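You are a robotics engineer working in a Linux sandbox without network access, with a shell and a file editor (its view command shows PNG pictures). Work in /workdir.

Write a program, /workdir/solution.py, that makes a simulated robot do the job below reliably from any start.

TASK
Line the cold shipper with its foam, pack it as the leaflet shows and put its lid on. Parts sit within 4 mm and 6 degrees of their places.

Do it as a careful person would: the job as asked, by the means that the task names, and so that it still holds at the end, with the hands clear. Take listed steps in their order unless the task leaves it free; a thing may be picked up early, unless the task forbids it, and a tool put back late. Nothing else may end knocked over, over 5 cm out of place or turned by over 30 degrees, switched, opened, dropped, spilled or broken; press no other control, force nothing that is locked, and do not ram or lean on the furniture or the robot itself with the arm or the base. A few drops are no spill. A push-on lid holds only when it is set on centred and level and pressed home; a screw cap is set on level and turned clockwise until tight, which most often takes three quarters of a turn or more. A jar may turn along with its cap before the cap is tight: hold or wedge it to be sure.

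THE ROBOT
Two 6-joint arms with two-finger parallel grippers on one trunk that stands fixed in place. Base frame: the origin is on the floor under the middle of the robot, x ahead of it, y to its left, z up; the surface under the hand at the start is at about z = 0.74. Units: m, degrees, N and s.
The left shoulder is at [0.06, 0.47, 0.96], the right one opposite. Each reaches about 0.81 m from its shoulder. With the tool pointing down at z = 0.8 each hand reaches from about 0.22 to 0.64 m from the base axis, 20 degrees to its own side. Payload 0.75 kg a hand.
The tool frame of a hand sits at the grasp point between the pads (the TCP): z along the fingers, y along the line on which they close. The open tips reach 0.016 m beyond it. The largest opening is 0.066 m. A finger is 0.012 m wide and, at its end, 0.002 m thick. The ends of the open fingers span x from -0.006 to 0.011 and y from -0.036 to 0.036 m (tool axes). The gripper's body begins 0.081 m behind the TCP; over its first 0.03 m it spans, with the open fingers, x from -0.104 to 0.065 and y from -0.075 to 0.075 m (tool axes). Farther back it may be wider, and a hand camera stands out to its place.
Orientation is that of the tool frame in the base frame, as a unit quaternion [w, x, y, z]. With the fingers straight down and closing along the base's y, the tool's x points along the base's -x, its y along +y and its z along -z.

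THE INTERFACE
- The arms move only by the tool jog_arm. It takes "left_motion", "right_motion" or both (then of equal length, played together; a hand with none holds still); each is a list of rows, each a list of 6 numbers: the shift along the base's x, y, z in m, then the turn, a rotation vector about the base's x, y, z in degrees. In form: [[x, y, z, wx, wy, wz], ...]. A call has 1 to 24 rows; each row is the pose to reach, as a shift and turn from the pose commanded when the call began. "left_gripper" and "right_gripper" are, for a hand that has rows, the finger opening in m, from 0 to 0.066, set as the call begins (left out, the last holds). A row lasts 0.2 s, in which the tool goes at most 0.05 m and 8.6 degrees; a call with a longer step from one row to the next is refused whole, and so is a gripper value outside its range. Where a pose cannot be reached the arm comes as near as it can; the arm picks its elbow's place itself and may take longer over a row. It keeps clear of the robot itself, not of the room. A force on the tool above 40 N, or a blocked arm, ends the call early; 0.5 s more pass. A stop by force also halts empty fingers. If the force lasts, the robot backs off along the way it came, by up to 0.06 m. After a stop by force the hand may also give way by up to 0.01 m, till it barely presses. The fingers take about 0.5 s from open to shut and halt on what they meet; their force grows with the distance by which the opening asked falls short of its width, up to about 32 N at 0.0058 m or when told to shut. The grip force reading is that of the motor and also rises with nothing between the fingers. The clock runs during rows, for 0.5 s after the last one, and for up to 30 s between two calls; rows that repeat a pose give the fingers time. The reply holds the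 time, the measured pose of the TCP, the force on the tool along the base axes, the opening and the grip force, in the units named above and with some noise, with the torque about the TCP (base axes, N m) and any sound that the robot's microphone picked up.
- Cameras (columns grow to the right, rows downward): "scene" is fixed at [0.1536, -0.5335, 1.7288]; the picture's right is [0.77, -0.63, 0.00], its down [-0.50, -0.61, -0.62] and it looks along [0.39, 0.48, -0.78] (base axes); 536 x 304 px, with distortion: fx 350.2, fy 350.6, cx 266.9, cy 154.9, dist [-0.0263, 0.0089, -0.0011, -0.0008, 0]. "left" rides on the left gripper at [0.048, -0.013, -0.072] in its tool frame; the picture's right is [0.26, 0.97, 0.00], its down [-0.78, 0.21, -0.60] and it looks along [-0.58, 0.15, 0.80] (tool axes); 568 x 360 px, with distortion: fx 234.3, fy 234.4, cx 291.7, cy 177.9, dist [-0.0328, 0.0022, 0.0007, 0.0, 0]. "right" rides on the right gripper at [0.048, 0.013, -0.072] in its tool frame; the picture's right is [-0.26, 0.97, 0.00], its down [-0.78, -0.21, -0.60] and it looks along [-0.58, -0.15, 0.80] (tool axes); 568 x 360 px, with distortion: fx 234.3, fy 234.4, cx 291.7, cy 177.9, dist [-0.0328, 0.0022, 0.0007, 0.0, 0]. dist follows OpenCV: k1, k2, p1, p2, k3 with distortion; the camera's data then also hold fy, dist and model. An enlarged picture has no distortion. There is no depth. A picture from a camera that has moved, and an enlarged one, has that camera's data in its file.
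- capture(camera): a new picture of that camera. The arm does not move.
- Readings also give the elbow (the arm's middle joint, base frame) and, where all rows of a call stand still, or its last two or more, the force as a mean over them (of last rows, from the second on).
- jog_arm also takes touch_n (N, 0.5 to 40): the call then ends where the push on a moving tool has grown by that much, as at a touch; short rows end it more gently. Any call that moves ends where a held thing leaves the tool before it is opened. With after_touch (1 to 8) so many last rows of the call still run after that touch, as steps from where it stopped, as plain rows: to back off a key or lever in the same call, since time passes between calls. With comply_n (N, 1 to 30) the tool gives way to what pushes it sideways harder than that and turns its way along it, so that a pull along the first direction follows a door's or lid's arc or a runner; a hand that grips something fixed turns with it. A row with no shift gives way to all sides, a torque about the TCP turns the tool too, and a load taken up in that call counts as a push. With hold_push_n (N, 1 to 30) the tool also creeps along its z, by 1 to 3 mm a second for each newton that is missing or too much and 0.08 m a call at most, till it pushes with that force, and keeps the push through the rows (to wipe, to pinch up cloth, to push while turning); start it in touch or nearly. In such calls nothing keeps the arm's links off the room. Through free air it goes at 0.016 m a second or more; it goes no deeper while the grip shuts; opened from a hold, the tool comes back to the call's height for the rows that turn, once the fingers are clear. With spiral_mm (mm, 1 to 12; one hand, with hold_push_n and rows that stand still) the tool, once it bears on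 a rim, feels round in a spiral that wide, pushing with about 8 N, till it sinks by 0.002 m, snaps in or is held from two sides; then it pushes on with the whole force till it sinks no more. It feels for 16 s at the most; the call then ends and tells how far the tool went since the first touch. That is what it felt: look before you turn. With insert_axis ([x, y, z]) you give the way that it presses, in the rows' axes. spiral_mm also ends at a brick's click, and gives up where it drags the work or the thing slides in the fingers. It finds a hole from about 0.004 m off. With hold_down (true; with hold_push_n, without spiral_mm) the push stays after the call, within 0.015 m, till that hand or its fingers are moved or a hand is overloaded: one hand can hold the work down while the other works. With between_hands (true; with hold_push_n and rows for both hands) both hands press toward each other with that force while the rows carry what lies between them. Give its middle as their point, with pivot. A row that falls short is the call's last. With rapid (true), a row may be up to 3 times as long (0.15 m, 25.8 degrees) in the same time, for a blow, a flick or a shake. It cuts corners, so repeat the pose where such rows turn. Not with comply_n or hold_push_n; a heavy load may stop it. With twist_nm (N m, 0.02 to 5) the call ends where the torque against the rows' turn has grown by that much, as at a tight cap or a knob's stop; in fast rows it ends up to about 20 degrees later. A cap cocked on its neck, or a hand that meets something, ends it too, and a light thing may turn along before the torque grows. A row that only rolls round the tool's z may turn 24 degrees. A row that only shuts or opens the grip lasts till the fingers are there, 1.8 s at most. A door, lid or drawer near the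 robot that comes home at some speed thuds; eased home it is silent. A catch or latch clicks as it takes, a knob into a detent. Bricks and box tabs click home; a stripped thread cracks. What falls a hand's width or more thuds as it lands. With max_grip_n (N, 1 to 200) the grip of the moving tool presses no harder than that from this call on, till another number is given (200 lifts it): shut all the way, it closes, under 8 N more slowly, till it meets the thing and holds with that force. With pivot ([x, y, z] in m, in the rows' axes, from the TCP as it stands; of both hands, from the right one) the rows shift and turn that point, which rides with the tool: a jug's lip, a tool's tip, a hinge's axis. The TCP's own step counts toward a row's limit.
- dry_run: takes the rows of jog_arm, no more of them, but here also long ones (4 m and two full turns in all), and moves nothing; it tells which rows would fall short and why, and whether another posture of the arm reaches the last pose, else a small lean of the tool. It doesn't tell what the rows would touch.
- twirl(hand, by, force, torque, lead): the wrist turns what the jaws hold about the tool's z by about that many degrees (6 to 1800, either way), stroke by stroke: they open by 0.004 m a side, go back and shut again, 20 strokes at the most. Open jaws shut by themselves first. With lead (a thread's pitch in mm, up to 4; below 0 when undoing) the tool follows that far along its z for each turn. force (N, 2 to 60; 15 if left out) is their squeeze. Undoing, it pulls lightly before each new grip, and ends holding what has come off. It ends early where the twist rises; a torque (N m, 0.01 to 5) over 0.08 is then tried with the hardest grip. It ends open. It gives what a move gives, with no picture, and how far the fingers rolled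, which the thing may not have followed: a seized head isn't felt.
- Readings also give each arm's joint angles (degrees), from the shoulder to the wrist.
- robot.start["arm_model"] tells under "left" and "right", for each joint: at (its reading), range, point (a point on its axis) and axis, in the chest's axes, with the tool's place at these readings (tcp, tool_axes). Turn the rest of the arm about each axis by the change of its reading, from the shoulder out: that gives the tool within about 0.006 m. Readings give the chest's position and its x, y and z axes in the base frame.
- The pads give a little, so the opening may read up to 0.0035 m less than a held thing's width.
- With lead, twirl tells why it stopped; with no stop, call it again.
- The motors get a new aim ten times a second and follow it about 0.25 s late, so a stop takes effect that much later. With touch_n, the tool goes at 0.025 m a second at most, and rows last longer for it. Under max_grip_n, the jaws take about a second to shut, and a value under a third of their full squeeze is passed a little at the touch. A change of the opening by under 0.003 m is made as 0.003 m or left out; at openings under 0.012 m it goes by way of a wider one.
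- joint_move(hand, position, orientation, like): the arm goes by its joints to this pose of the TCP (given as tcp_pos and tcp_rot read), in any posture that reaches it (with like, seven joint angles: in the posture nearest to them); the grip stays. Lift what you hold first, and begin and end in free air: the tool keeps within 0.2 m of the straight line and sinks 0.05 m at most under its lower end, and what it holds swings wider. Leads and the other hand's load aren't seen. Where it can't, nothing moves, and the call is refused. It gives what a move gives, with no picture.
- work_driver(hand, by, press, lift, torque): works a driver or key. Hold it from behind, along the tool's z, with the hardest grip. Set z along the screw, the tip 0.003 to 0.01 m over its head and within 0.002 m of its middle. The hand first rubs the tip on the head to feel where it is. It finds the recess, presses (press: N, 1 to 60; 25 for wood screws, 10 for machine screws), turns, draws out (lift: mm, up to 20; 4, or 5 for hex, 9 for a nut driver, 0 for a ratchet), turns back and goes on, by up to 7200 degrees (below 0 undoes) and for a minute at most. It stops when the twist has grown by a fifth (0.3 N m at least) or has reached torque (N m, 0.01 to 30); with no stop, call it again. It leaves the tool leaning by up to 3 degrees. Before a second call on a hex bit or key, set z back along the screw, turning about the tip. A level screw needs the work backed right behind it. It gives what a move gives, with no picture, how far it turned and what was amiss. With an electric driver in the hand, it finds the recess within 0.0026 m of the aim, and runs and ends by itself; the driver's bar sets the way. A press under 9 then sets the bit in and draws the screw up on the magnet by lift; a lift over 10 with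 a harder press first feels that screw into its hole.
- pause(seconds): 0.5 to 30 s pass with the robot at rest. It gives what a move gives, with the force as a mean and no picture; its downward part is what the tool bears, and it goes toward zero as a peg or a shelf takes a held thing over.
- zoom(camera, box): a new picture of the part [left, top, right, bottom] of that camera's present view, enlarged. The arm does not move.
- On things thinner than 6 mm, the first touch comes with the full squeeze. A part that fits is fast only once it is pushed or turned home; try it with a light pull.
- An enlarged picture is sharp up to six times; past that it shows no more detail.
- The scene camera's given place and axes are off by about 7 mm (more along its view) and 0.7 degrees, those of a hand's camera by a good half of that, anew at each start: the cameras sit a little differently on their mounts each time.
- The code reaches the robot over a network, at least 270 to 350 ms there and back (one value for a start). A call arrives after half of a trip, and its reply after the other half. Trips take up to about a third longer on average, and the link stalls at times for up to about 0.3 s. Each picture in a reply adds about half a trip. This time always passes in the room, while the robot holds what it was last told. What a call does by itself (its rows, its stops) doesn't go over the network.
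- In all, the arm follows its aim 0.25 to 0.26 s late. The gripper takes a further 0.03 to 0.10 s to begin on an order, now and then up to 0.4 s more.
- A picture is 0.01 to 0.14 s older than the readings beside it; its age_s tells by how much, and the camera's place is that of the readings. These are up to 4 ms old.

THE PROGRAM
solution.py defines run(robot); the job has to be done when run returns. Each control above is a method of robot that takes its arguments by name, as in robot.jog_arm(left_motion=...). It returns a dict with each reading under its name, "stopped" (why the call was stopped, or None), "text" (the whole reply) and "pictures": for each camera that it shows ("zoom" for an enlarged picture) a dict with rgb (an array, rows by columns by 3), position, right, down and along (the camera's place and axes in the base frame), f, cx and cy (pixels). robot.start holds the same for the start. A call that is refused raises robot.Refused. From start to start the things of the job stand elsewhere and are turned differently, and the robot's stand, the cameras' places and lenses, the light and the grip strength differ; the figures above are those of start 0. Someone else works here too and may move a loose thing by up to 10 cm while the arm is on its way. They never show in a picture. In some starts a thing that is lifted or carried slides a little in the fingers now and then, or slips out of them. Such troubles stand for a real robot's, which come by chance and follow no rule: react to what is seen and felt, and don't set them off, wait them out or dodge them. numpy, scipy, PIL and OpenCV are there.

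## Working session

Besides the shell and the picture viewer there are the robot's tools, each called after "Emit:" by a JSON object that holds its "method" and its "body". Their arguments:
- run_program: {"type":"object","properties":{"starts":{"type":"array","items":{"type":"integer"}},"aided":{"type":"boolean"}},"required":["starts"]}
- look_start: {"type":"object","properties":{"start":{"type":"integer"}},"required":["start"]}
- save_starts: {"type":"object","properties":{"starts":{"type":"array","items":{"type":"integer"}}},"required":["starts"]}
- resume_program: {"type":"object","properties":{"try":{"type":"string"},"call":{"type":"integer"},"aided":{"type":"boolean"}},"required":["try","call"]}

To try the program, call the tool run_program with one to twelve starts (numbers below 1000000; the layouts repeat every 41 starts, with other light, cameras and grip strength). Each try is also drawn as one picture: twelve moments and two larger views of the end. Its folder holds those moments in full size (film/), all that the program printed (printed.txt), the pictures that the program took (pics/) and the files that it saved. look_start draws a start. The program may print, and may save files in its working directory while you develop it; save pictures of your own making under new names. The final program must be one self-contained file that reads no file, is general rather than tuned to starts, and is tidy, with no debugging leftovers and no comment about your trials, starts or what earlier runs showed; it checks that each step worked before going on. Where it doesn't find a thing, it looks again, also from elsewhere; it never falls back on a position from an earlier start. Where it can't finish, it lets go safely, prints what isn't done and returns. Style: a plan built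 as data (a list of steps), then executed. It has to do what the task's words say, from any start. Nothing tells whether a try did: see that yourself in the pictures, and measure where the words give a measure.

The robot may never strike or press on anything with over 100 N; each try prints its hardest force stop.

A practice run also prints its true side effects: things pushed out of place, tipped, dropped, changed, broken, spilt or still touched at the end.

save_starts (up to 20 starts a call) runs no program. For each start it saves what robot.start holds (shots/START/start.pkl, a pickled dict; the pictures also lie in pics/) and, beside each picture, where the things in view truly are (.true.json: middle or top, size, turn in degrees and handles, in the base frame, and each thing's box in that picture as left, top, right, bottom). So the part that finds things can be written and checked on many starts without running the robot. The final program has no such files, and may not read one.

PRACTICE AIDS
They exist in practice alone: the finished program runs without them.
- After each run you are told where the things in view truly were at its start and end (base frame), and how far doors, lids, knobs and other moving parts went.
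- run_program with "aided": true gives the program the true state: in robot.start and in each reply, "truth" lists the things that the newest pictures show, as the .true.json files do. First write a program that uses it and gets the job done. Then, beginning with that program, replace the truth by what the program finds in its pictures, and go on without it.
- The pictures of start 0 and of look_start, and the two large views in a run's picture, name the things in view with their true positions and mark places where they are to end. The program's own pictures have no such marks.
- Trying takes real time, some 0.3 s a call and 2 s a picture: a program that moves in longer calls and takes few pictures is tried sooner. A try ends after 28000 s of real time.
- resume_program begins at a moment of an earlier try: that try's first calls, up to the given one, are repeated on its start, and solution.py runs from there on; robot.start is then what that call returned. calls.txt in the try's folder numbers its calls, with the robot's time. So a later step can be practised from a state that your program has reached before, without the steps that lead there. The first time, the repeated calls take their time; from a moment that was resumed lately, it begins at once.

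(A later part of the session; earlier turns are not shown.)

```bash
cd /workdir && cat dev.py && cat a_end.py && cat lg.sh
```

```text
# ---- dev instrumentation
import time,pickle,os,traceback
np.set_printoptions(suppress=True,linewidth=200)
class DEV: truth={}; log=open('log.txt','w',buffering=1); n=0; calls=0; world=None; t0=time.time(); moves=[]; clock=0
def LOG(*a): print('[%d %.0f]'%(DEV.calls,DEV.clock),*a,file=DEV.log)
TN={'cold shipper':SHIPPER,'foam floor pad':PAD,'long foam panel':LONG,'short foam panel':SHORT,'ice brick':BRICK,'frozen pesto jar':JAR,'shipper lid':LID}
U6=np.repeat([MM,DEG],3)
def F(v,n=1): return '('+' '.join('%.*f'%(n,x) for x in np.ravel(v))+')'
def terr(th):
    if not isinstance(th,Thing): return ''
    c=apply(th.world(),(0,0,th.kind.size[2]/2)); ts=[t for t in DEV.truth if TN.get(t['name']) is th.kind and 'centre' in t]
    if not ts: return ''
    t=min(ts,key=lambda t:np.linalg.norm(c-t['centre']))
    return 'err%s yaw %.1f tilt %.1f/%s'%(F((c-t['centre'])/MM),wrap(yaw_of(th.world())-(t['yaw']+90*(th.kind is BRICK))*DEG,2*np.pi/len(th.kind.turns))/DEG*(th.kind is not JAR),np.arccos(min(1,th.world()[2,2]))/DEG,t.get('tilt'))
class Spy:
    def __init__(s,r): s.r=r; s.start=r.start; s.Refused=r.Refused
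    def __getattr__(s,n):
        def f(**kw):
            r=getattr(s.r,n)(**kw); DEV.calls+=1; DEV.clock=r.get('clock',DEV.clock)
            if r.get('truth') and r.get('pictures'): DEV.truth=r['truth']
            ex=[l for l in r['text'].split('\n') if l and not l.startswith(('stops so far','left_','right_','chest','clock','left joints','right joints'))]
            if ex and n not in('capture','zoom') and not ex[0].startswith('The arm went'): LOG('TEXT',n,ex)
            return r
        return f
def patch(cls,name):
    def deco(f):
        old=getattr(cls,name); setattr(cls,name,lambda self,*a,**k:f(old,self,*a,**k))
    return deco
os.makedirs('v',exist_ok=True)
@patch(Picture,'__init__')
def _(old,self,data,camera):
    old(self,data,camera); self.id=DEV.n; DEV.n+=1; self.data=data; self.over=np.array(data['rgb'],np.uint8)
    cv2.imwrite('v/%03d.jpg'%self.id,self.over[...,::-1])
@patch(Fit,'__init__')
def _(old,self,belief,frames,pictures,**k):
    old(self,belief,frames,pictures,**k)
    if frames[0].name=='finger' and self.good() or not self.support: return
    belief.trial=self.trial; e=terr(frames[0]); belief.trial=np.zeros(len(self.trial))
    LOG('  fit',frames[0].name,['%s%d'%(p.camera.name[0],p.id) for p in pictures],'q%.2f w%.2f s%.0f z%.1f'%(self.quality,self.weakest,self.support,self.surprise),'' if self.good() else 'BAD','d'+F(self.trial[frames[0].slot][:6]/U6),'sq%.2f'%(frames[0].squash+self.trial[frames[0].slot][6]) if frames[0].squash else '',e)
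    if len(frames)>1 and frames[0].name!='finger' and self.good():
        ow,bo=self.gather('owner'),self.gather('bold'); mm=np.minimum(self.match/0.5,1)
        ww=np.where(bo,1,.3); LOG('  mem',' '.join('%s:%d/%d'%(f.name[:2],100*np.average(mm[ow==i],weights=ww[ow==i]),ww[ow==i].sum()) for i,f in enumerate(frames) if (ow==i).any()),*['UNSEEN '+f.name for f in self.unseen])
    if not self.good(0.7) and self.support>0 and os.path.exists('/workdir/DUMP'):
        pickle.dump((belief,frames,[(p.data,p.camera) for p in pictures],k),open('v/f%03d_%s.pkl'%(pictures[0].id,frames[0].name.replace(' ','_')),'wb'))
    j=0
    for o in self.outlines:
        m=self.match[j:j+len(o.points)]; j+=len(m); p=o.picture
        for u,mm,b in zip(p.pixels(o.plane),m,o.bold): cv2.circle(p.over,tuple(int(v) for v in u*16),12,((255,255,0) if b else (0,255,255)) if mm>0.25 else (255,0,0),-1,cv2.LINE_AA,4)
        cv2.imwrite('v/%03d.jpg'%p.id,p.over[...,::-1])
@patch(Hand,'glide')
def _(old,self,T,*a,**k):
    q0=self.arm.q; p0=self.tool.world(); m=old(self,T,*a,**k)
    LOG(' glide',self.name[0],F(T[:3,3]/MM,0),'by',F((T-p0)[:3,3]/MM,0),'miss',F(m/U6),'F',F(self.reply[self.name+'_wrist_force'],0),'w%.1f'%(self.arm.width/MM))
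    DEV.moves.append((self.name,q0,self.joints(T),self.arm.ik(self.arm.command,self.arm.q),self.arm.q,k.get('free',True),self.load and self.load.name,self.reply[self.name+'_wrist_force']+self.reply[self.name+'_wrist_torque']))
    return m
@patch(World,'search')
def _(old,self,thing,picture,*a,**k):
    r=old(self,thing,picture,*a,**k); LOG('search',thing.name,picture.id,*((F(r[0][:2,3],3),'%.0f'%(yaw_of(r[0])/DEG)) if r else ('none',))); return r
@patch(World,'__init__')
def _(old,self,r): DEV.world=self; old(self,r)
def rel(world,th):
    """estimated and true pose of a thing in the shipper's frame"""
    B=world.shipper.world(); L=inv(B)@th.world()@pose((0,0,th.kind.size[2]/2)); c=(B@L)[:3,3]
    b=[t for t in DEV.truth if t['name']=='cold shipper' and 'centre' in t]; ts=[t for t in DEV.truth if TN.get(t['name']) is th.kind and 'centre' in t]
    s='est'+F(L[:3,3]/MM)+' yaw %.1f tilt %.1f'%(wrap(yaw_of(L),np.pi/2)/DEG,np.arccos(min(1,L[2,2]))/DEG)
    if b and ts:
        b=b[0]; t=min(ts,key=lambda t:np.linalg.norm(c-t['centre'])); y=yaw_of(B)+wrap(b['yaw']*DEG-yaw_of(B),np.pi)
        s+=' true'+F(apply(inv(flat(*b['centre'][:2],y)),t['centre'])/MM)+' yaw %.0f tilt %s'%(wrap(t['yaw']-b['yaw'],90),t.get('tilt'))
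    return s
@patch(Job,'check_load')
def _(old,self,hand,*p):
    r=old(self,hand,*p); LOG('REL',rel(self.world,hand.load)); return r
@patch(Job,'release')
def _(old,self,hand,spot=None):
    th=hand.load; r=old(self,hand,spot)
    if spot is None: LOG('PLACED',th.name,rel(self.world,th))
    return r
@patch(Job,'grasp')
def _(old,self,thing,hold,**k):
    T=thing.world()@hold.tool
    LOG('GRASP',thing.name,hold.hand.name,F(T[:3,3],3),'head %.0f lean %.0f w%.0f'%(np.arctan2(-T[0,1],T[1,1])/DEG,np.arccos(-T[2,2])/DEG,hold.grip.width/MM)); return old(self,thing,hold,**k)
_print=print
def print(*a,**k):
    if a[0]!='done:': _print(*a,**k)
    if 'file' not in k: LOG('PRINT',*a)
_run=globals().get('run')
def run(robot):
    try: _run(Spy(robot))
    except Exception: print(*[l for l in traceback.format_exc().split('\n') if l[:4]!='    ' and not l.endswith((' _','<lambda>'))][-6:])
    pickle.dump(DEV.moves,open('moves.pkl','wb'))
    print('calls',DEV.calls,'pics',DEV.n,'clock %.0f real %.0f cpu %.0f'%(DEV.clock,time.time()-DEV.t0,time.process_time()))
import numpy as np,sys
SE={'p':[(0,0,788,0)],'l':[(0,s*59.5,804,0) for s in(1,-1)],'s':[(s*105.5,0,804,90) for s in(1,-1)],'b':[(s*80,0,800,0) for s in(1,-1)],'j':[(s*36,0,797,None) for s in(1,-1)],'d':[(0,0,852,0)]}
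for line in sys.stdin:
    n,box,*parts=[x.split() for x in line.split(';')]; bx,by,a=map(float,box); o=[]; used=set(); w=[0,0]
    for k,*v in parts:
        x,y,z,t=map(float,v); u=((x-bx)+1j*(y-by))*np.exp(-1j*np.radians(a))
        d,s=min((np.linalg.norm([u.real-s[0],u.imag-s[1],z-s[2]]),s) for s in SE[k]); used.add((k,s))
        r=0 if s[3] is None else abs((t-a-s[3]+90)%180-90); o.append('%s%.1f'%(k,d)); w=np.maximum(w,(d,r))
    print(*n,'seats',len(used),'worst %.1f mm %d deg |'%tuple(w),*o)
#!/bin/bash
# lg.sh RUN START FROM TO [grep -v pattern]
awk -F'[][ ]' -v a=$3 -v b=$4 '$2>=a && $2<=b' /workdir/runs/$1_start$2/log.txt | grep -v -E "${5:-ZZZZ}" | sed -E 's/  +/ /g; s/cold shipper/box/; s/ foam panel//; s/-0\.0([ )])/0\1/g; s/([ (])0\.0([ )])/\10\2/g; s/^\[([0-9]+) [0-9]+\]/\1/'"; s/'//g" | cut -c1-160
```

```bash
cd /workdir && cat drop.py && cat src/a_head.py src/l_job.py
```

```text
# ---- dev fault injection
FAULTS={22:(JAR,60,0.03),24:(BRICK,40,0.03),25:(LID,0,0.12),26:(PAD,8,0.08),27:(BRICK,-40,0.03),29:(SHORT,0,0.03)}
@patch(Job,'lift')
def _(old,self,thing,hold):
    old(self,thing,hold)
    if not hasattr(DEV,'fault'):
        DEV.fault=next((f for s,f in FAULTS.items() if pickle.load(open(f'/workdir/shots/{s}/start.pkl','rb'))['left_tcp_pos']==self.world.robot.start['left_tcp_pos']),None)
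    if DEV.fault and DEV.fault[0] is thing.kind:
        _,tilt,h=DEV.fault; DEV.fault=None; hand=hold.hand; print('INJECT',thing.name)
        hand.glide(raised(hand.tool.world(),h-0.025+0.001))
        T=thing.world(); axis=T[:3,0] if thing.kind is not JAR else hand.tool.world()[:3,0]*[1,1,0]
        hand.glide(moved(hand.tool.world(),np.r_[0,0,0,unit(axis)*tilt*DEG]),0.02)
        hand.load=None; hand.jog([hand.arm.command]*4,OPEN); hand.glide(raised(hand.tool.world(),0.05)); hand.jog([hand.arm.command]*3,0); hand.load=thing
        raise Trouble('injected drop')
"""Line a cold shipper with foam, pack it as its leaflet shows and put the lid on."""
from collections import Counter, namedtuple
from itertools import product

import cv2
import numpy as np
from scipy import linalg, ndimage
from scipy.spatial import ConvexHull
from scipy.spatial.distance import cdist
from scipy.spatial.transform import Rotation

DEG = np.pi / 180
MM = 0.001
TABLE = 0.74
HANDS = ("left", "right")


# ---------------------------------------------------------------- rigid poses

def rot(vector):
    return cv2.Rodrigues(np.asarray(vector, float))[0]


def rotvec(matrix):
    return Rotation.from_matrix(matrix).as_rotvec()


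def pose(position=(0, 0, 0), axes=None):
    T = np.eye(4)
    T[:3, 3] = position
    if axes is not None:
        T[:3, :3] = axes
    return T


def flat(x, y, yaw, z=TABLE):
    return pose((x, y, z), rot((0, 0, yaw)))


def inv(T):
    return pose(-T[:3, :3].T @ T[:3, 3], T[:3, :3].T)


def apply(T, points):
    """Points carried by a pose, or by each of an array of poses."""
    shift = T[:3, 3] if T.ndim == 2 else T[..., None, :3, 3]
    return np.asarray(points, float) @ T[..., :3, :3].swapaxes(-1, -2) + shift


def moved(T, step):
    """T shifted by step[:3] and turned about its own origin by step[3:], in base axes."""
    return pose(T[:3, 3] + step[:3], rot(step[3:]) @ T[:3, :3])


def between(A, B):
    """The step that takes pose A to pose B."""
    return np.r_[B[:3, 3] - A[:3, 3], rotvec(B[:3, :3] @ A[:3, :3].T)]


def distance(A, B):
    """How far apart two poses are, a radian counting as a tenth of a metre."""
    return np.linalg.norm(between(A, B) * np.repeat([1, 0.1], 3))


def raised(T, height):
    return pose((0, 0, height)) @ T


def yaw_of(T):
    return np.arctan2(T[1, 0] - T[0, 1], T[0, 0] + T[1, 1])


def wrap(angle, period=2 * np.pi):
    return (angle + period / 2) % period - period / 2


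def unit(vector):
    vector = np.asarray(vector, float)
    return vector / np.maximum(np.linalg.norm(vector, axis=-1, keepdims=True), 1e-12)


def excess(value, free, scale):
    return (np.maximum(value - free, 0) / scale) ** 2


def grid(*axes):
    return np.stack(np.meshgrid(*axes, indexing="ij"), -1).reshape(-1, len(axes))


DOWN = np.diag([-1.0, 1.0, -1.0])


def tool_pose(position, heading=0.0, lean=0.0, slant=0.0):
    """Fingers down, the camera facing `heading`; `lean` swings the tips that way, `slant` aside."""
    return pose(position, rot((0, 0, heading)) @ rot((slant, 0, 0)) @ rot((0, -lean, 0)) @ DOWN)


# ---------------------------------------------------------------- the plan

class Step:
    """One part into its seat, given in the shipper's frame as x, y, z (mm) and a turn (degrees).

    `edges` are the heights over the seat at which the part's foot passes close by something;
    down to the last one it keeps `inward` millimetres away from the wall."""

    def __init__(self, title, kind, seat, edges, inward=0):
        *place, turn = seat
        self.title, self.kind = title, kind
        self.seat = pose(np.array(place) * MM, rot((0, 0, turn * DEG)))
        x, y = -inward * np.sign(place[:2])
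        self.gates = MM * np.array([(x, y, edge) for edge in edges[:-1]] + [(0, 0, edges[-1])])


PLAN = [
    Step("lay the floor pad in", PAD, (0, 0, 4, 0), [78, 0]),
    Step("stand the first long panel in", LONG, (0, 59.5, 16, 0), [66, 10], inward=4),
    Step("stand the second long panel in", LONG, (0, -59.5, 16, 0), [66, 10], inward=4),
    Step("stand the first short panel in", SHORT, (105.5, 0, 16, 90), [96, 10], inward=4),
    Step("stand the second short panel in", SHORT, (-105.5, 0, 16, 90), [96, 10], inward=4),
    Step("put the first ice brick in its slot", BRICK, (80, 0, 16, 90), [96, 10], inward=3),
    Step("put the second ice brick in its slot", BRICK, (-80, 0, 16, 90), [96, 10], inward=3),
    Step("put the first jar in its pocket", JAR, (36, 0, 16, 0), [96, 10]),
    Step("put the second jar in its pocket", JAR, (-36, 0, 16, 0), [96, 10]),
    Step("put the lid on", LID, (0, 0, 84, 0), [28, 0]),
]


# ---------------------------------------------------------------- doing the steps

ATTEMPTS = 8
MISHAPS = Trouble, ValueError  # a step, or a calculation, that did not work out
TOLERANCE = np.array([4 * MM, 6 * DEG])
PROBES = 2.2 * MM * np.array([(0, 0, 0), (0, 0, 0), (1, 0, 0), (-1, 0, 0), (0, 1, 0), (0, -1, 0)])
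SETTLING = spread((0.5, 0.1, 0.5), (0.3, 0.7, 0.3))
SLIDING = spread((5, 0.5, 6), (1.5, 8, 1.5))


class Job:
    """Works through the plan, checking each step and trying again where one did not work."""

    def __init__(self, robot):
        self.world = World(robot)
        self.chooser = Chooser(self.world)
        self.done, self.tries = {}, Counter()

    def remaining(self):
        """The steps that are left, each with the part that it is to use."""
        world, pairs = self.world, []
        parts = [thing for thing in world.things if thing not in self.done.values()]

        def turn(thing):
            racked = thing.parent is world.rack
            away = round(abs(thing.middle() - world.shipper.middle()).sum(), 2)
            return not world.holder(thing), thing.lies(), racked, 0 if racked else away

        parts.sort(key=turn)
        for step in PLAN:
            if step not in self.done:
                pairs.append((step, next(thing for thing in parts if thing.kind is step.kind)))
                parts.remove(pairs[-1][1])
        return pairs

    def grasp(self, thing, hold, force=200):
        """Close a hand on a thing, having looked at it from close by."""
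        world, hand, host = self.world, hold.hand, thing.parent or thing

        def aim(height=0.0):
            return raised(thing.world() @ hold.tool, height)

        def look(tolerance):
            before = aim()
            world.locate(host, world.pictures(hand, host))
            if distance(before, aim()) > tolerance:
                raise Trouble(f"the {thing.name} has been moved")

        def glance():
            if not world.track(host, [world.capture(hand.camera)], NUDGE, quality=0.65):
                look(0.008)

        self.chooser.uses[hold.key] += 1
        depth = thing.points()[:, 2].max() - apply(aim(), hand.OUTLINE)[:, 2].min()
        world.travel(hand, aim(depth + 0.04), OPEN)
        look(0.025)
        world.review()
        hand.glide(aim(depth + 0.015), opening=hold.grip.width + ROOM)
        hand.settle(aim(depth + 5 * MM), 2 * MM)
        glance()
        if hand.glide(aim(), free=False)[2] < -6 * MM:
            raise Trouble(f"the fingers did not get down around the {thing.name}")
        glance()
        if np.linalg.norm(between(hand.tool.world(), aim())[:3]) > 2.5 * MM:
            hand.glide(aim(), free=False)
        hand.close(thing, hold, force)

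    def lift(self, thing, hold):
        if hold.hand.load is not thing:
            self.grasp(thing, hold)
            hold.hand.glide(raised(hold.hand.tool.world(), 0.025))

    def check_load(self, hand, *pictures):
        """See how the load sits in the fingers; it may have slid."""
        self.world.track(hand.load, pictures, SETTLING, SLIDING, about=hand.pinch())

    def release(self, hand, spot=None):
        """Let go of the load, at a spot on the bench or else in the shipper, and rise clear."""
        thing, T = hand.load, hand.load.world()
        host = self.world.shipper if spot is None else thing
        if spot is None:
            thing.put(inv(host.world()) @ T, spread(1.5, 1.5), host)
        else:
            thing.put(moved(spot, between(spot, T) * (1, 1, 0, 0, 0, 1)), spread(0, 0))
            thing.blur(on_bench(3, 2), thing.level())
        hand.open()
        hand.glide(hand.above(hand.tool.world(), host.points()[:, 2].max() + 0.025))
        self.world.locate(host, self.world.pictures(hand, host))

    def slide(self, thing, hold, spot):
        hand = hold.hand
        self.grasp(thing, hold, force=15)
        try:
            self.world.make_room(hand, spot @ inv(thing.local))
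            hand.glide(raised(spot @ inv(thing.local), 1 * MM), free=False)
        finally:
            self.release(hand, spot)

    def relay(self, step, thing):
        """Stand a part on a free spot of the bench from where it can go in."""
        hold, spot = self.chooser.relay(step, thing)
        world, hand = self.world, hold.hand

        def aim(height):
            return raised(spot @ inv(thing.local), height)

        self.lift(thing, hold)
        world.travel(hand, hand.above(aim(0.02), world.floor(hand, aim(0))))
        world.review()
        for height, pace in (0.02, hand.FAST), (-4 * MM, hand.CREEP):
            self.check_load(hand, world.capture(hand.camera))
            hand.glide(aim(height), pace, free=height > 0)
        self.release(hand, spot)

    def insert(self, hand, step):
        """Lower the load into its seat past each edge, looking and feeling on the way."""
        world, thing, shipper = self.world, hand.load, self.world.shipper
        seat = self.chooser.seat(step, hand.hold)

        def aim(gate, height):
            return raised(shipper.world() @ pose(gate) @ seat @ inv(thing.local), height)

        def look():
            before, pictures = shipper.middle(), world.pictures(hand, shipper, thing)
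            world.locate(shipper, pictures)
            if np.linalg.norm(shipper.middle() - before) > 0.02:
                raise Trouble("the shipper has been moved")
            self.check_load(hand, *pictures)

        def line_up(gate):
            hand.glide(aim(gate, 7 * MM), free=False)
            for _ in range(3):
                before = aim(gate, 0)
                look()
                hand.settle(aim(gate, 4 * MM))
                if distance(before, aim(gate, 0)) < 2 * MM:
                    break

        def pass_edge(gate):
            """Whether the load goes down past an edge, at or right beside the expected place."""
            for probe in PROBES:
                line_up(gate + probe)
                depth = min(gate[2] + 3 * MM, 0.016)
                short = -hand.glide(aim(gate + probe, -depth), hand.CREEP, free=False)[2]
                if depth > gate[2]:
                    look()
                    short = between(aim(np.zeros(3), 0), hand.tool.world())[2] + 1.5 * MM
                if short < 5 * MM:
                    return True
            return False

        def centre():
            """Nudge the load within its play till it sits in the middle."""
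            for _ in range(4):
                off = between(hand.tool.world(), aim(np.zeros(3), 0))
                if np.hypot(*off[:2]) < 0.9 * MM:
                    break
                hand.glide(aim(np.zeros(3), 0), free=False)
                look()

        world.travel(hand, aim(step.gates[0], 0.02))
        world.watch(hand.other, (shipper.world() @ seat)[:3, 3])
        look()
        if not all(pass_edge(gate) for gate in step.gates):
            raise Trouble(f"the {thing.name} catches on an edge")
        if step.kind in (BRICK, JAR, LID):
            centre()
        self.tries[step] += 1
        self.release(hand)

    @staticmethod
    def nearest_seat(step, thing):
        return min(step.seat @ twins(step.kind), key=lambda seat: distance(seat, thing.local))

    def misfit(self, step, thing):
        """How far a part in the shipper is from its place, and how far it is turned."""
        middle = pose(thing.kind.middle)
        off = between(self.nearest_seat(step, thing) @ middle, thing.local @ middle)
        return np.linalg.norm(off[:3]), np.linalg.norm(off[3:5] if step.kind is JAR else off[3:])

    def seated(self, step, thing):
        """Whether a part is well within the tolerance, or stays about within it once it was."""
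        if thing.kind is not step.kind or thing.parent is not self.world.shipper:
            return False
        share = min((0.5 if step.kind is LID else 0.8) + 0.1 * self.tries[step], 1)
        share = 1.4 if self.done.get(step) is thing else share
        return np.all(self.misfit(step, thing) < share * TOLERANCE)

    def advance(self):
        """Do the next thing that brings the first of the remaining steps nearer."""
        remaining = self.remaining()
        step, thing = remaining[0]
        if slide := self.chooser.shipper_slide(remaining):
            return self.slide(*slide)
        direct, relayed = np.ravel(self.chooser.ways(step, thing, self.world.shipper.world()[None]))
        stuck = min(direct, relayed) >= NEVER and not self.world.holder(thing)
        if (stuck or thing.lies()) and thing.parent is None:
            if slide := self.chooser.part_slide(thing):
                return self.slide(*slide)
        if stuck:
            raise Trouble(f"no hand can bring the {thing.name} to its seat")
        if direct >= min(relayed, NEVER):
            return self.relay(step, thing)
        hold = self.chooser.direct(step, thing)
        self.lift(thing, hold)
        return self.insert(hold.hand, step)

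    def recover(self):
        """Open a hand that has missed or lost its load, and lift both hands clear."""
        for hand in self.world.hands:
            if hand.hold and not (hand.load and hand.grips()):
                if hand.load:
                    hand.load.lose()
                hand.open()
            here = hand.tool.world()
            clear = hand.above(here, self.world.floor(hand, here))
            if distance(here, clear) > 3 * MM:
                hand.glide(clear)

    def take_stock(self):
        """Find what is missing, and note which steps are done as things now stand."""
        if not all(thing.solids for thing in self.world.things):
            self.world.survey()
        if not any(hand.load for hand in self.world.hands):
            self.done = {step: thing for step, thing in product(PLAN, self.world.things)
                         if self.seated(step, thing)}

    def work(self):
        """Go on till all steps are done or too many rounds have brought no progress."""
        troubled, most, rounds = False, 0, 0
        while len(self.done) < len(PLAN) and rounds < ATTEMPTS:
            try:
                if troubled:
                    self.recover()
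                self.take_stock()
                if self.remaining():
                    self.advance()
                self.take_stock()
                troubled = False
            except MISHAPS as trouble:
                print(f"trouble: {trouble}")
                troubled = True
            rounds = 0 if len(self.done) > most else rounds + 1
            most = max(most, len(self.done))

    def withdraw(self, hand):
        """Put down what a hand still holds and take it away from the work."""
        for attempt in range(3):
            try:
                if hand.hold or attempt:
                    self.recover()
                for step, thing in self.remaining():
                    if thing is hand.load:
                        self.relay(step, thing)
                return self.world.watch(hand, self.world.shipper.middle())
            except MISHAPS as trouble:
                print(f"trouble: {trouble}")


def run(robot):
    job = Job(robot)
    job.work()
    for hand in job.world.hands:
        job.withdraw(hand)
    for step in PLAN:
        if step in job.done:
            shift, turn = job.misfit(step, job.done[step])
            print(f"done: {step.title} ({shift / MM:.1f} mm and {turn / DEG:.1f} degrees off)")
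        else:
            print(f"NOT done: {step.title}")
```

```bash
cd /workdir && cat src/i_hand.py src/j_world.py
```

```text
# ---------------------------------------------------------------- moving a hand

def camera_pose(data):
    axes = Rotation.from_matrix(np.c_[data["right"], data["down"], data["along"]])
    return pose(data["position"], axes.as_matrix())


def hand_points(opening):
    """Points on the fingers, and points on the gripper's body, in the tool frame."""
    def on_edges(solids):
        ends = np.concatenate([solid.body.ends for solid in solids])
        return np.unique(np.linspace(ends[:, 0], ends[:, 1], 4).reshape(-1, 3).round(5), axis=0)
    fingers = [on_edges(finger(side)) + (0, side * opening / 2, 0) for side in (-1, 1)]
    return np.concatenate(fingers), on_edges(GRIPPER)


class Hand:
    """Moves one hand through true poses."""

    FAST, CARRY, SLOW, CREEP = 0.022, 0.013, 0.008, 0.004  # metres a row
    OUTLINE = np.concatenate(hand_points(OPEN))

    def __init__(self, robot, belief, name):
        self.robot, self.name, self.other = robot, name, None
        self.arm = Arm(name, robot.start)
        self.lag, self.tool = Lag(self.arm), Tool(belief, self.arm)
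        self.fingers = [Frame(belief, "finger", np.eye(4), spread(0, 0), self.tool, finger(side))
                        for side in (-1, 1)]
        mount = inv(self.arm.home) @ camera_pose(robot.start["pictures"][name])
        self.camera = Frame(belief, name, mount, spread(3, 0.4), self.tool)
        self.load = self.hold = None
        self.take_in(robot.start)

    def take_in(self, reply):
        self.reply = reply
        self.arm.read(reply)
        self.tool.follow()
        for side, frame in zip((-1, 1), self.fingers):
            frame.put(pose((0, side * self.arm.width / 2, 0)), spread(0.15, 0.05), self.tool)

    def call(self, control, **arguments):
        try:
            reply = control(**arguments)
        except self.robot.Refused as refusal:
            raise Trouble(f"a move of the {self.name} hand was refused: {refusal}") from None
        self.take_in(reply)
        self.other.take_in(reply)
        return reply

    def anchor(self):
        """Command the present pose outright, so that relative moves have a known origin."""
        T = self.lag.neutral()
        *xyz, w = Rotation.from_matrix(T[:3, :3]).as_quat().tolist()
        self.arm.command = T
        self.call(self.robot.joint_move, hand=self.name, position=T[:3, 3].tolist(),
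                  orientation=[w, *xyz], like=self.reply[self.name + "_joint angles"])

    def jog(self, commands, opening=None, **options):
        """Send commanded poses, in steps and calls of a size that the robot takes."""
        poses = [self.arm.command]
        for T in commands:
            last, step = poses[-1], between(poses[-1], T)
            count = 1 + int(max(np.linalg.norm(step[:3]) / 0.048, np.linalg.norm(step[3:]) / 0.14))
            poses += [moved(last, step * (k + 1) / count) for k in range(count)]
        if opening is not None:
            options[self.name + "_gripper"] = float(np.clip(opening, 0, OPEN))
        for part in np.array_split(poses[1:], (len(poses) + 22) // 24):
            rows = [between(self.arm.command, T) / np.repeat([1, DEG], 3) for T in part]
            options[self.name + "_motion"] = np.array(rows).tolist()
            reply = self.call(self.robot.jog_arm, **options)
            self.arm.command = part[-1]
            short = "out of reach" in reply["text"] or distance(part[-1], self.arm.reading) > 0.06
            if reply["stopped"] or short:
                self.anchor()
                raise Trouble(reply["stopped"] or f"the {self.name} hand fell short")
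            if self.load and not self.grips():
                raise Trouble(f"the {self.load.name} has left the fingers")

    def within_reach(self, T):
        """The pose, leant towards the shoulder by as little as the arm's length asks for."""
        to = (self.tool.parent.world() - T)[:3, 3]
        far = np.linalg.norm(to)
        most = np.arccos(np.clip((WRIST ** 2 + far ** 2 - REACH ** 2) / (2 * WRIST * far), -1, 1))
        lean = max(np.arccos(-T[:3, 2] @ to / far) - most, 0)
        return moved(T, np.r_[0, 0, 0, lean * unit(np.cross(to, T[:3, 2]))])

    def joints(self, T, near=None):
        q = self.tool.solve(self.within_reach(T), near)
        if q is None:
            raise Trouble(f"the {self.name} hand cannot reach {T[:3, 3].round(3)}")
        return q

    def line(self, T, pace, floor):
        """Joint angles along the way to a pose, with a gentle start and end.

        The way is straight, except where the turning hand or its load would dip below `floor`."""
        here, first, last = self.tool.world(), self.arm.q, self.joints(T)
        change = self.tool.at(last) @ inv(here)
        way = last - first
        rough = np.sign(self.arm.axes[0, 2]) * (way[0] - way[5])
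        turn = rough + wrap(yaw_of(change) - rough)
        tilt = rotvec(rot((0, 0, -turn)) @ change[:3, :3])
        shift = T[:3, 3] - here[:3, 3]
        size = max(np.linalg.norm(shift), 0.25 * max(np.abs(way).max(), abs(turn)))
        shares = np.linspace(0, 1, 3 + int(size / pace))[1:]
        for t in shares ** 2 * (3 - 2 * shares):
            axes = rot((0, 0, t * turn)) @ rot(t * tilt) @ here[:3, :3]
            via = self.above(pose(here[:3, 3] + t * shift, axes), floor)
            yield self.joints(via, first + t * way)

    def glide(self, T, pace=SLOW, opening=None, free=True, floor=0.0):
        """Go straight to a pose; return the step that is still missing."""
        self.lag.rest = self.arm.q
        self.jog([self.lag.lead(q) for q in self.line(T, pace, floor)], opening)
        miss = between(self.tool.world(), self.within_reach(T))
        if free and np.linalg.norm(miss[:3]) > 0.012:
            self.anchor()
            raise Trouble(f"the {self.name} hand was held back")
        if free:
            self.lag.learn(miss)
        return miss

    def settle(self, T, tolerance=1.2 * MM):
        """Go to a pose through free air and correct what friction leaves over."""
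        for _ in range(4):
            miss = self.glide(T)
            if np.linalg.norm(miss * [1, 1, 0.5, 0.1, 0.1, 0.1]) < tolerance:
                break

    def outline(self):
        """Points of the hand and its load, in the tool frame."""
        if self.load is None:
            return self.OUTLINE
        return np.r_[self.OUTLINE, apply(inv(self.tool.world()), self.load.points())]

    def above(self, T, floor):
        """The pose, raised till the hand and its load are above some height."""
        for _ in range(3):
            T = raised(T, max(0, floor - apply(self.within_reach(T), self.outline())[:, 2].min()))
        return T

    def travel(self, T, floor, opening=None):
        """Go up, across at no less than some height, and down to a pose."""
        here = self.tool.world()
        start, end = self.above(here, floor), self.above(T, floor)
        if start[2, 3] > here[2, 3] + 5 * MM:
            self.glide(start, self.FAST)
        self.glide(end, self.CARRY if self.load else self.FAST, opening, floor=floor)
        if end[2, 3] > T[2, 3] + 5 * MM:
            self.glide(T, self.FAST)

    def pinch(self):
        """The pose of the place between the fingertips, in the frame of the load."""
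        return inv(self.load.local) @ pose(PINCH)

    def grips(self):
        """Whether the fingers stand as far apart as they should in their hold."""
        return 0.3 * self.hold.grip.width < self.arm.width < self.hold.grip.width + 4 * MM

    def close(self, thing, hold, force):
        """Grip a thing; the fingers centre it and turn its faces flat against themselves."""
        self.hold, local = hold, inv(self.tool.world()) @ thing.world()
        self.jog([self.arm.command] * 2, 0, max_grip_n=force)
        if not self.grips():
            thing.lose()
            raise Trouble(f"the fingers did not close on the {thing.name}")
        face, up = (local @ hold.tool)[:3, 1], local[:3, 2]
        turn = np.cross(face, (0, 1, 0)) if hold.grip.plane else np.cross(up, unit(up * (1, 0, 1)))
        point = apply(local @ hold.tool, PINCH)
        local = pose(point * (1, 0, 1), rot(turn)) @ pose(-point) @ local
        self.load, thing.local = thing, local
        self.bear(thing.kind.weight)
        squashed = thing.kind.soft_axis is not None
        doubt = spread((1, 0.4, 1.2), (1, 1.5, 1), 0.08 * squashed)
        thing.put(local, doubt, self.tool, self.pinch())
        thing.squash = squashed * min(self.arm.width / hold.grip.width - 1, 0)

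    def open(self):
        """Open the fingers, but stop pressing first, or the hand would sink as they let go."""
        self.load = None
        self.bear(0)
        self.jog([raised(self.lag.neutral(), 1 * MM)])
        opening, self.hold = self.hold.grip.width + ROOM, None
        self.jog([self.arm.command] * 3, opening)

    def bear(self, weight):
        """A change of load bends the arm a little."""
        self.tool.blur(Tool.WOBBLE * min(abs(weight - self.lag.load), 1.5))
        self.lag.load = weight


# ---------------------------------------------------------------- looking at the bench

WORK_AREA = (0.22, 0.86), (-0.56, 0.58)
NUDGE = on_bench(1.5, 0.7)
SHOVE = on_bench(12, 6)
ANYWHERE = on_bench(30, 10)
IN_PLACE = spread((0.6, 0.6, 0.2), (0.5, 0.1, 0.4))
ASKEW = spread((3, 3, 4), (8, 3, 2))
ELBOW_ROOM = 0.21
DRIFT = spread(0.3, 0.015)


class World:
    """The hands, the cameras and the things, and the looking that keeps track of them."""

    def __init__(self, robot):
        self.robot, self.belief, self.bench = robot, Belief(), Bench()
        self.hands = left, right = [Hand(robot, self.belief, name) for name in HANDS]
        left.other, right.other = right, left
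        self.scene = Frame(self.belief, "scene", camera_pose(robot.start["pictures"]["scene"]),
                           spread((6, 6, 10), 0.6))
        self.lenses = {camera: Picture(robot.start["pictures"][camera.name], camera)
                       for camera in (self.scene, left.camera, right.camera)}
        kinds = SHIPPER, RACK, PAD, LID, BRICK, BRICK, JAR, JAR, LONG, LONG, SHORT, SHORT
        self.things = [Thing(self.belief, kind.name, kind) for kind in kinds]
        self.shipper, self.rack = self.things[:2]
        for thing, (_, slot) in zip(self.things[-4:], RACK_SLOTS):
            thing.put(slot, IN_PLACE, self.rack)

    def standing(self, without=None):
        """The things that are known to stand on the bench."""
        return [thing for thing in self.things
                if thing.solids and thing.parent is None and thing is not without]

    def holder(self, thing):
        return next((hand for hand in self.hands if hand.load is thing), None)

    def capture(self, camera):
        picture = Picture(self.robot.capture(camera=camera.name)["pictures"][camera.name], camera)
        self.scene.blur(DRIFT)
        for hand in self.hands:
            hand.tool.blur(DRIFT / 2)
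            if hand.camera is camera and hand.load is None:
                fit = Fit(self.belief, hand.fingers, [picture])
                if fit.good():
                    fit.accept()
        return picture

    def zoom(self, camera, *things, margin=0.03):
        """An enlarged picture of some things, in a list that is empty if they are out of view."""
        lens, points = self.lenses[camera], np.concatenate([thing.points() for thing in things])
        pixels = lens.project(points)
        room = margin * lens.f[0] / np.linalg.norm(points.mean(0) - camera.world()[:3, 3])
        low, high = np.clip([pixels.min(0) - room, pixels.max(0) + room], 0, lens.size).astype(int)
        if np.min(high - low) < 16:
            return []
        reply = self.robot.zoom(camera=camera.name, box=[*low.tolist(), *high.tolist()])
        return [Picture(reply["pictures"]["zoom"], camera)]

    def track(self, thing, pictures, *doubts, about=None, quality=0.55):
        """Fit a thing to pictures, with each added doubt in turn till it fits well."""
        cov, best, about = self.belief.cov, None, thing.level() if about is None else about
        for doubt in doubts or [spread(0, 0)]:
            self.belief.cov = cov.copy()
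            thing.blur(doubt * (thing is not self.rack), about)
            fit = Fit(self.belief, thing.family(), pictures)
            if fit.good(quality) and (best is None or fit.quality > best[0].quality + 0.08):
                best = fit, self.belief.cov
            if fit.good(0.8):
                break
        self.belief.cov = best[1] if best else cov
        if best:
            best[0].accept()
        return best and best[0]

    def overlaps(self, thing):
        """Whether the middle of a thing lies where another one stands."""
        for other in self.standing(thing):
            hull = cv2.convexHull(other.points()[:, :2].astype(np.float32))
            if cv2.pointPolygonTest(hull, thing.middle()[:2].tolist(), True) > -5 * MM:
                return True
        return False

    def search(self, thing, picture, rests, region=WORK_AREA):
        """The likeliest pose of a thing in a picture with a closer picture of it, or None."""
        found = [find for rest in rests for find in self.finds(thing, picture, rest, region)]
        return max(found, key=lambda find: find[0])[1:] if found else None

    def finds(self, thing, picture, rest, region):
        """Poses that colours hint at and edges confirm. The belief stays as it was."""
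        belief, heading, found = self.belief, yaw_of(thing.world()), []
        saved = thing.local, thing.parent, belief.cov.copy(), bool(thing.solids)
        thing.put(thing.local, ANYWHERE, about=inv(rest))
        thing.show()
        poses, spots = likely_poses(thing, picture, region, rest, heading), 0
        while poses and spots < 4 and not found:
            near = [np.linalg.norm(T[:3, 3] - poses[0][:3, 3]) < 0.035 for T in poses]
            tries, poses = ([T for T, n in zip(poses, near) if n == side] for side in (True, False))
            thing.local = tries[0]
            if self.overlaps(thing) or likeness(thing, picture) < 0.2:
                continue
            spots += 1
            closer = self.zoom(picture.camera, thing, margin=0.04)
            for thing.local in tries[:3]:
                fit = Fit(belief, thing.family(), closer, within=0.008)
                belief.trial = fit.trial
                if fit.good(0.66) and likeness(thing, picture) > 0.35 and not self.overlaps(thing):
                    found.append((fit.quality, thing.world(), closer))
                belief.trial = np.zeros(len(fit.trial))
                if found and fit.quality > 0.9:
                    break
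        thing.local, thing.parent, belief.cov, known = saved
        thing.show(known)
        return found

    def search_places(self, thing, picture):
        """Look whether a lost part stands in a place of its kind in the shipper or the rack."""
        places = [(self.shipper, step.seat) for step in PLAN if step.kind is thing.kind]
        places += [(self.rack, slot) for kind, slot in RACK_SLOTS if kind is thing.kind]
        for host, place in places if thing.lost else ():
            others = [part.local for part in host.family() if part.kind is thing.kind]
            if not host.solids or any(np.abs(T - place)[:2, 3].max() < 0.02 for T in others):
                continue
            thing.put(place, IN_PLACE, host)
            thing.show()
            if likeness(thing, picture) > 0.2 and self.in_view(picture.camera, thing) > 0.25:
                closer = self.zoom(picture.camera, host)
                if self.track(thing, closer, IN_PLACE, ASKEW, about=np.eye(4), quality=0.75):
                    return True
            thing.lose()
        return False

    def adopt(self, thing, T, pictures):
        """Believe that a thing stands where a search has found it."""
        thing.put(T, spread(0, 0))
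        thing.blur(ANYWHERE, thing.level())
        thing.show()
        fit = Fit(self.belief, thing.family(), pictures, within=0)
        if fit.good():
            fit.accept()

    def floor(self, hand, T):
        """The height that a hand and its load have to keep on their way to a pose."""
        way = np.linspace(hand.tool.world()[:2, 3], T[:2, 3], 20)
        low = apply(T, hand.outline()) - T[:3, 3]
        sweep = np.linalg.norm(low[low[:, 2] < 0.11, :2], axis=1).max()
        tops = [TABLE + (0.04 if all(thing.solids for thing in self.things) else 0.12)]
        for thing in self.standing(hand.load):
            if np.linalg.norm(way - thing.middle()[:2], axis=1).min() < thing.radius() + sweep:
                tops.append(thing.points()[:, 2].max())
        return max(tops) + 0.022

    def travel(self, hand, T, opening=None):
        """Take a hand to a pose over the things, with the other hand out of its way."""
        self.make_room(hand, T)
        hand.travel(T, self.floor(hand, T), opening)

    def make_room(self, hand, T):
        """See to it that the other hand is clear of a hand's way to a pose."""
        way = hand.tool.sweep(hand.joints(T))
        if cdist(way, hand.other.tool.sweep(hand.other.arm.q)).min() < ELBOW_ROOM - 0.02:
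            self.watch(hand.other, T[:3, 3], way)

    def watch(self, hand, point, way=None):
        """Hold a hand with its camera facing a point, clear of the other arm and of its way."""
        shoulder, here = hand.arm.shoulder[:2], hand.tool.world()
        other = hand.other.tool.sweep(hand.other.arm.q)
        least = min(0.13, cdist(hand.tool.sweep(hand.arm.q), other).min() - 0.01)
        posts = grid(np.arange(0.25, 0.5, 0.04), shoulder[1] + np.arange(-0.52, 0.53, 0.04))
        out, sight = posts - shoulder, point[:2] - posts
        radius, away = np.linalg.norm([out, sight], axis=2)
        cost = (((away - 0.3) / 0.05) ** 2 + excess(np.abs(radius - 0.42), 0.1, 0.04)
                - np.sum(unit(out) * unit(sight), 1) + 3 * np.hypot(*(posts - here[:2, 3]).T))
        for k in np.argsort(cost):
            T = tool_pose((*posts[k], 1.0), np.arctan2(*sight[k, ::-1]), 15 * DEG)
            q = hand.tool.solve(T)
            if q is None or cdist(hand.tool.sweep(q), other).min() < least:
                continue
            there = np.r_[hand.tool.balls(q), [T[:3, 3]]]
            if cdist(there, other if way is None else way).min() > ELBOW_ROOM:
                if distance(here, T) > 0.05:
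                    hand.travel(T, self.floor(hand, T), None if hand.load else OPEN)
                return
        raise Trouble(f"the {hand.name} hand cannot get out of the way")

    def views(self):
        """Pictures of the whole bench: by the scene camera, then by the hands from all over."""
        for hand in self.hands:
            side = np.sign(hand.arm.shoulder[1])
            hand.anchor()
            hand.travel(tool_pose((0.24, side * 0.7, 1.02), side * 50 * DEG), TABLE + 0.2)
        yield self.capture(self.scene)
        for x, y, heading in (0.3, 0.2, -15), (0.28, 0.38, 0), (0.45, 0.36, -70), (0.45, 0.16, 40):
            for hand in self.hands:
                side = np.sign(hand.arm.shoulder[1])
                hand.travel(tool_pose((x, side * y, 1.05), side * heading * DEG), TABLE + 0.2)
                yield self.capture(hand.camera)

    def survey(self):
        """Find every thing whose place is unknown, and map the bench.

        What was lost may lie on its side, so it has to be seen from two places."""
        unsure = set()
        for count, picture in enumerate(self.views()):
            for thing in self.standing():
                if self.track(thing, [picture], quality=0.7):
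                    unsure.discard(thing)
                elif thing in unsure and self.refutes(picture, thing):
                    thing.lose()
            absent = set()
            for thing in self.things:
                if thing.solids or thing.parent or thing.kind in absent:
                    continue
                if self.search_places(thing, picture):
                    unsure.discard(thing)
                elif found := self.search(thing, picture, thing.kind.rests[:1 + thing.lost]):
                    self.adopt(thing, *found)
                    unsure |= {thing} if thing.lost else set()
                else:
                    absent.add(thing.kind)
            missing = sorted({thing.name for thing in self.things if not thing.solids})
            self.bench.add(picture, not missing)
            if not missing and not unsure and count >= 2:
                break
        if missing:
            raise Trouble("not found: " + ", ".join(missing))

    def refutes(self, picture, thing):
        """Whether a picture should show a thing well and does not."""
        return (self.in_view(picture.camera, thing) > 0.5
                and Fit(self.belief, thing.family(), [picture]).quality < 0.5)

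    def review(self):
        """Check that the things on the bench still stand where they did."""
        pictures = [self.capture(camera) for camera in self.lenses]
        for thing in self.standing(self.rack):
            before = thing.middle()
            if not self.track(thing, pictures, NUDGE, SHOVE, quality=0.72):
                if any(self.refutes(picture, thing) for picture in pictures):
                    thing.lose()
            if not thing.solids or np.linalg.norm(thing.middle() - before) > 0.015:
                raise Trouble(f"the {thing.name} has been moved")

    def in_view(self, camera, thing, *ignored):
        """The share of a thing that a camera should see, were some others not in the way."""
        eye, lens = camera.world()[:3, 3], self.lenses[camera]
        points, _, seen = sketch(thing, eye, [f for f in self.belief.frames if f not in ignored])
        whole = sketch(thing, eye, thing.family())[2]
        return np.sum(lens.contains(lens.project(points[seen > 0]))) / max(np.sum(whole > 0), 1)

    def pictures(self, hand, thing, *more):
        """What a hand's own camera shows, and what the other cameras see of some things."""
        cameras = [camera for camera in (self.scene, hand.other.camera)
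                   if self.in_view(camera, thing, *more) > 0.4]
        if not cameras:
            self.watch(hand.other, thing.middle())
        return [self.capture(hand.camera)] + [picture for camera in cameras or [hand.other.camera]
                                              for picture in self.zoom(camera, thing, *more)]

    def orient_rack(self, pictures):
        """From afar the rack looks much the same either way round; keep the way that fits best."""
        before = Fit(self.belief, self.rack.family(), pictures).quality
        self.rack.turn_round()
        if not Fit(self.belief, self.rack.family(), pictures).good(max(before, 0.72) + 0.02):
            self.rack.turn_round()

    def locate(self, thing, pictures):
        """Update a standing thing from pictures, and search around if it is not in its place."""
        if thing is self.rack:
            self.orient_rack(pictures)
        if fit := self.track(thing, pictures, NUDGE, SHOVE, quality=0.72):
            return self.recount(fit, pictures)
        region = [(middle - 0.14, middle + 0.14) for middle in thing.middle()[:2]]
        rest = min(thing.kind.rests, key=lambda rest: abs(rest - thing.world())[2, 2])
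        for camera in [self.scene] + [hand.camera for hand in self.hands]:
            if found := self.search(thing, self.capture(camera), [rest], region):
                if distance(found[0], thing.world()) > 0.012:
                    self.adopt(thing, *found)
                pictures = pictures + found[1]
                fit = self.track(thing, pictures, NUDGE, SHOVE, quality=0.45)
                return fit and self.recount(fit, pictures)
        fit = self.track(thing, pictures, NUDGE) or Fit(self.belief, thing.family(), pictures)
        if not fit.good() and (thing in fit.unseen or not fit.unseen):
            thing.lose()
            raise Trouble(f"the {thing.name} is not where it was")
        return self.recount(fit, pictures)

    def recount(self, fit, pictures):
        """Check that all the parts in the shipper or the rack are still there.

        A load over them hides and shades too much to call one of them missing."""
        for part in fit.unseen:
            if not part.parent or max(self.in_view(p.camera, part) for p in pictures) < 0.3:
                continue
            askew = self.track(part, pictures, ASKEW, about=np.eye(4), quality=0.7)
            if not askew and not any(hand.load for hand in self.hands):
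                part.lose()
                raise Trouble(f"the {part.name} is not where it was")
```

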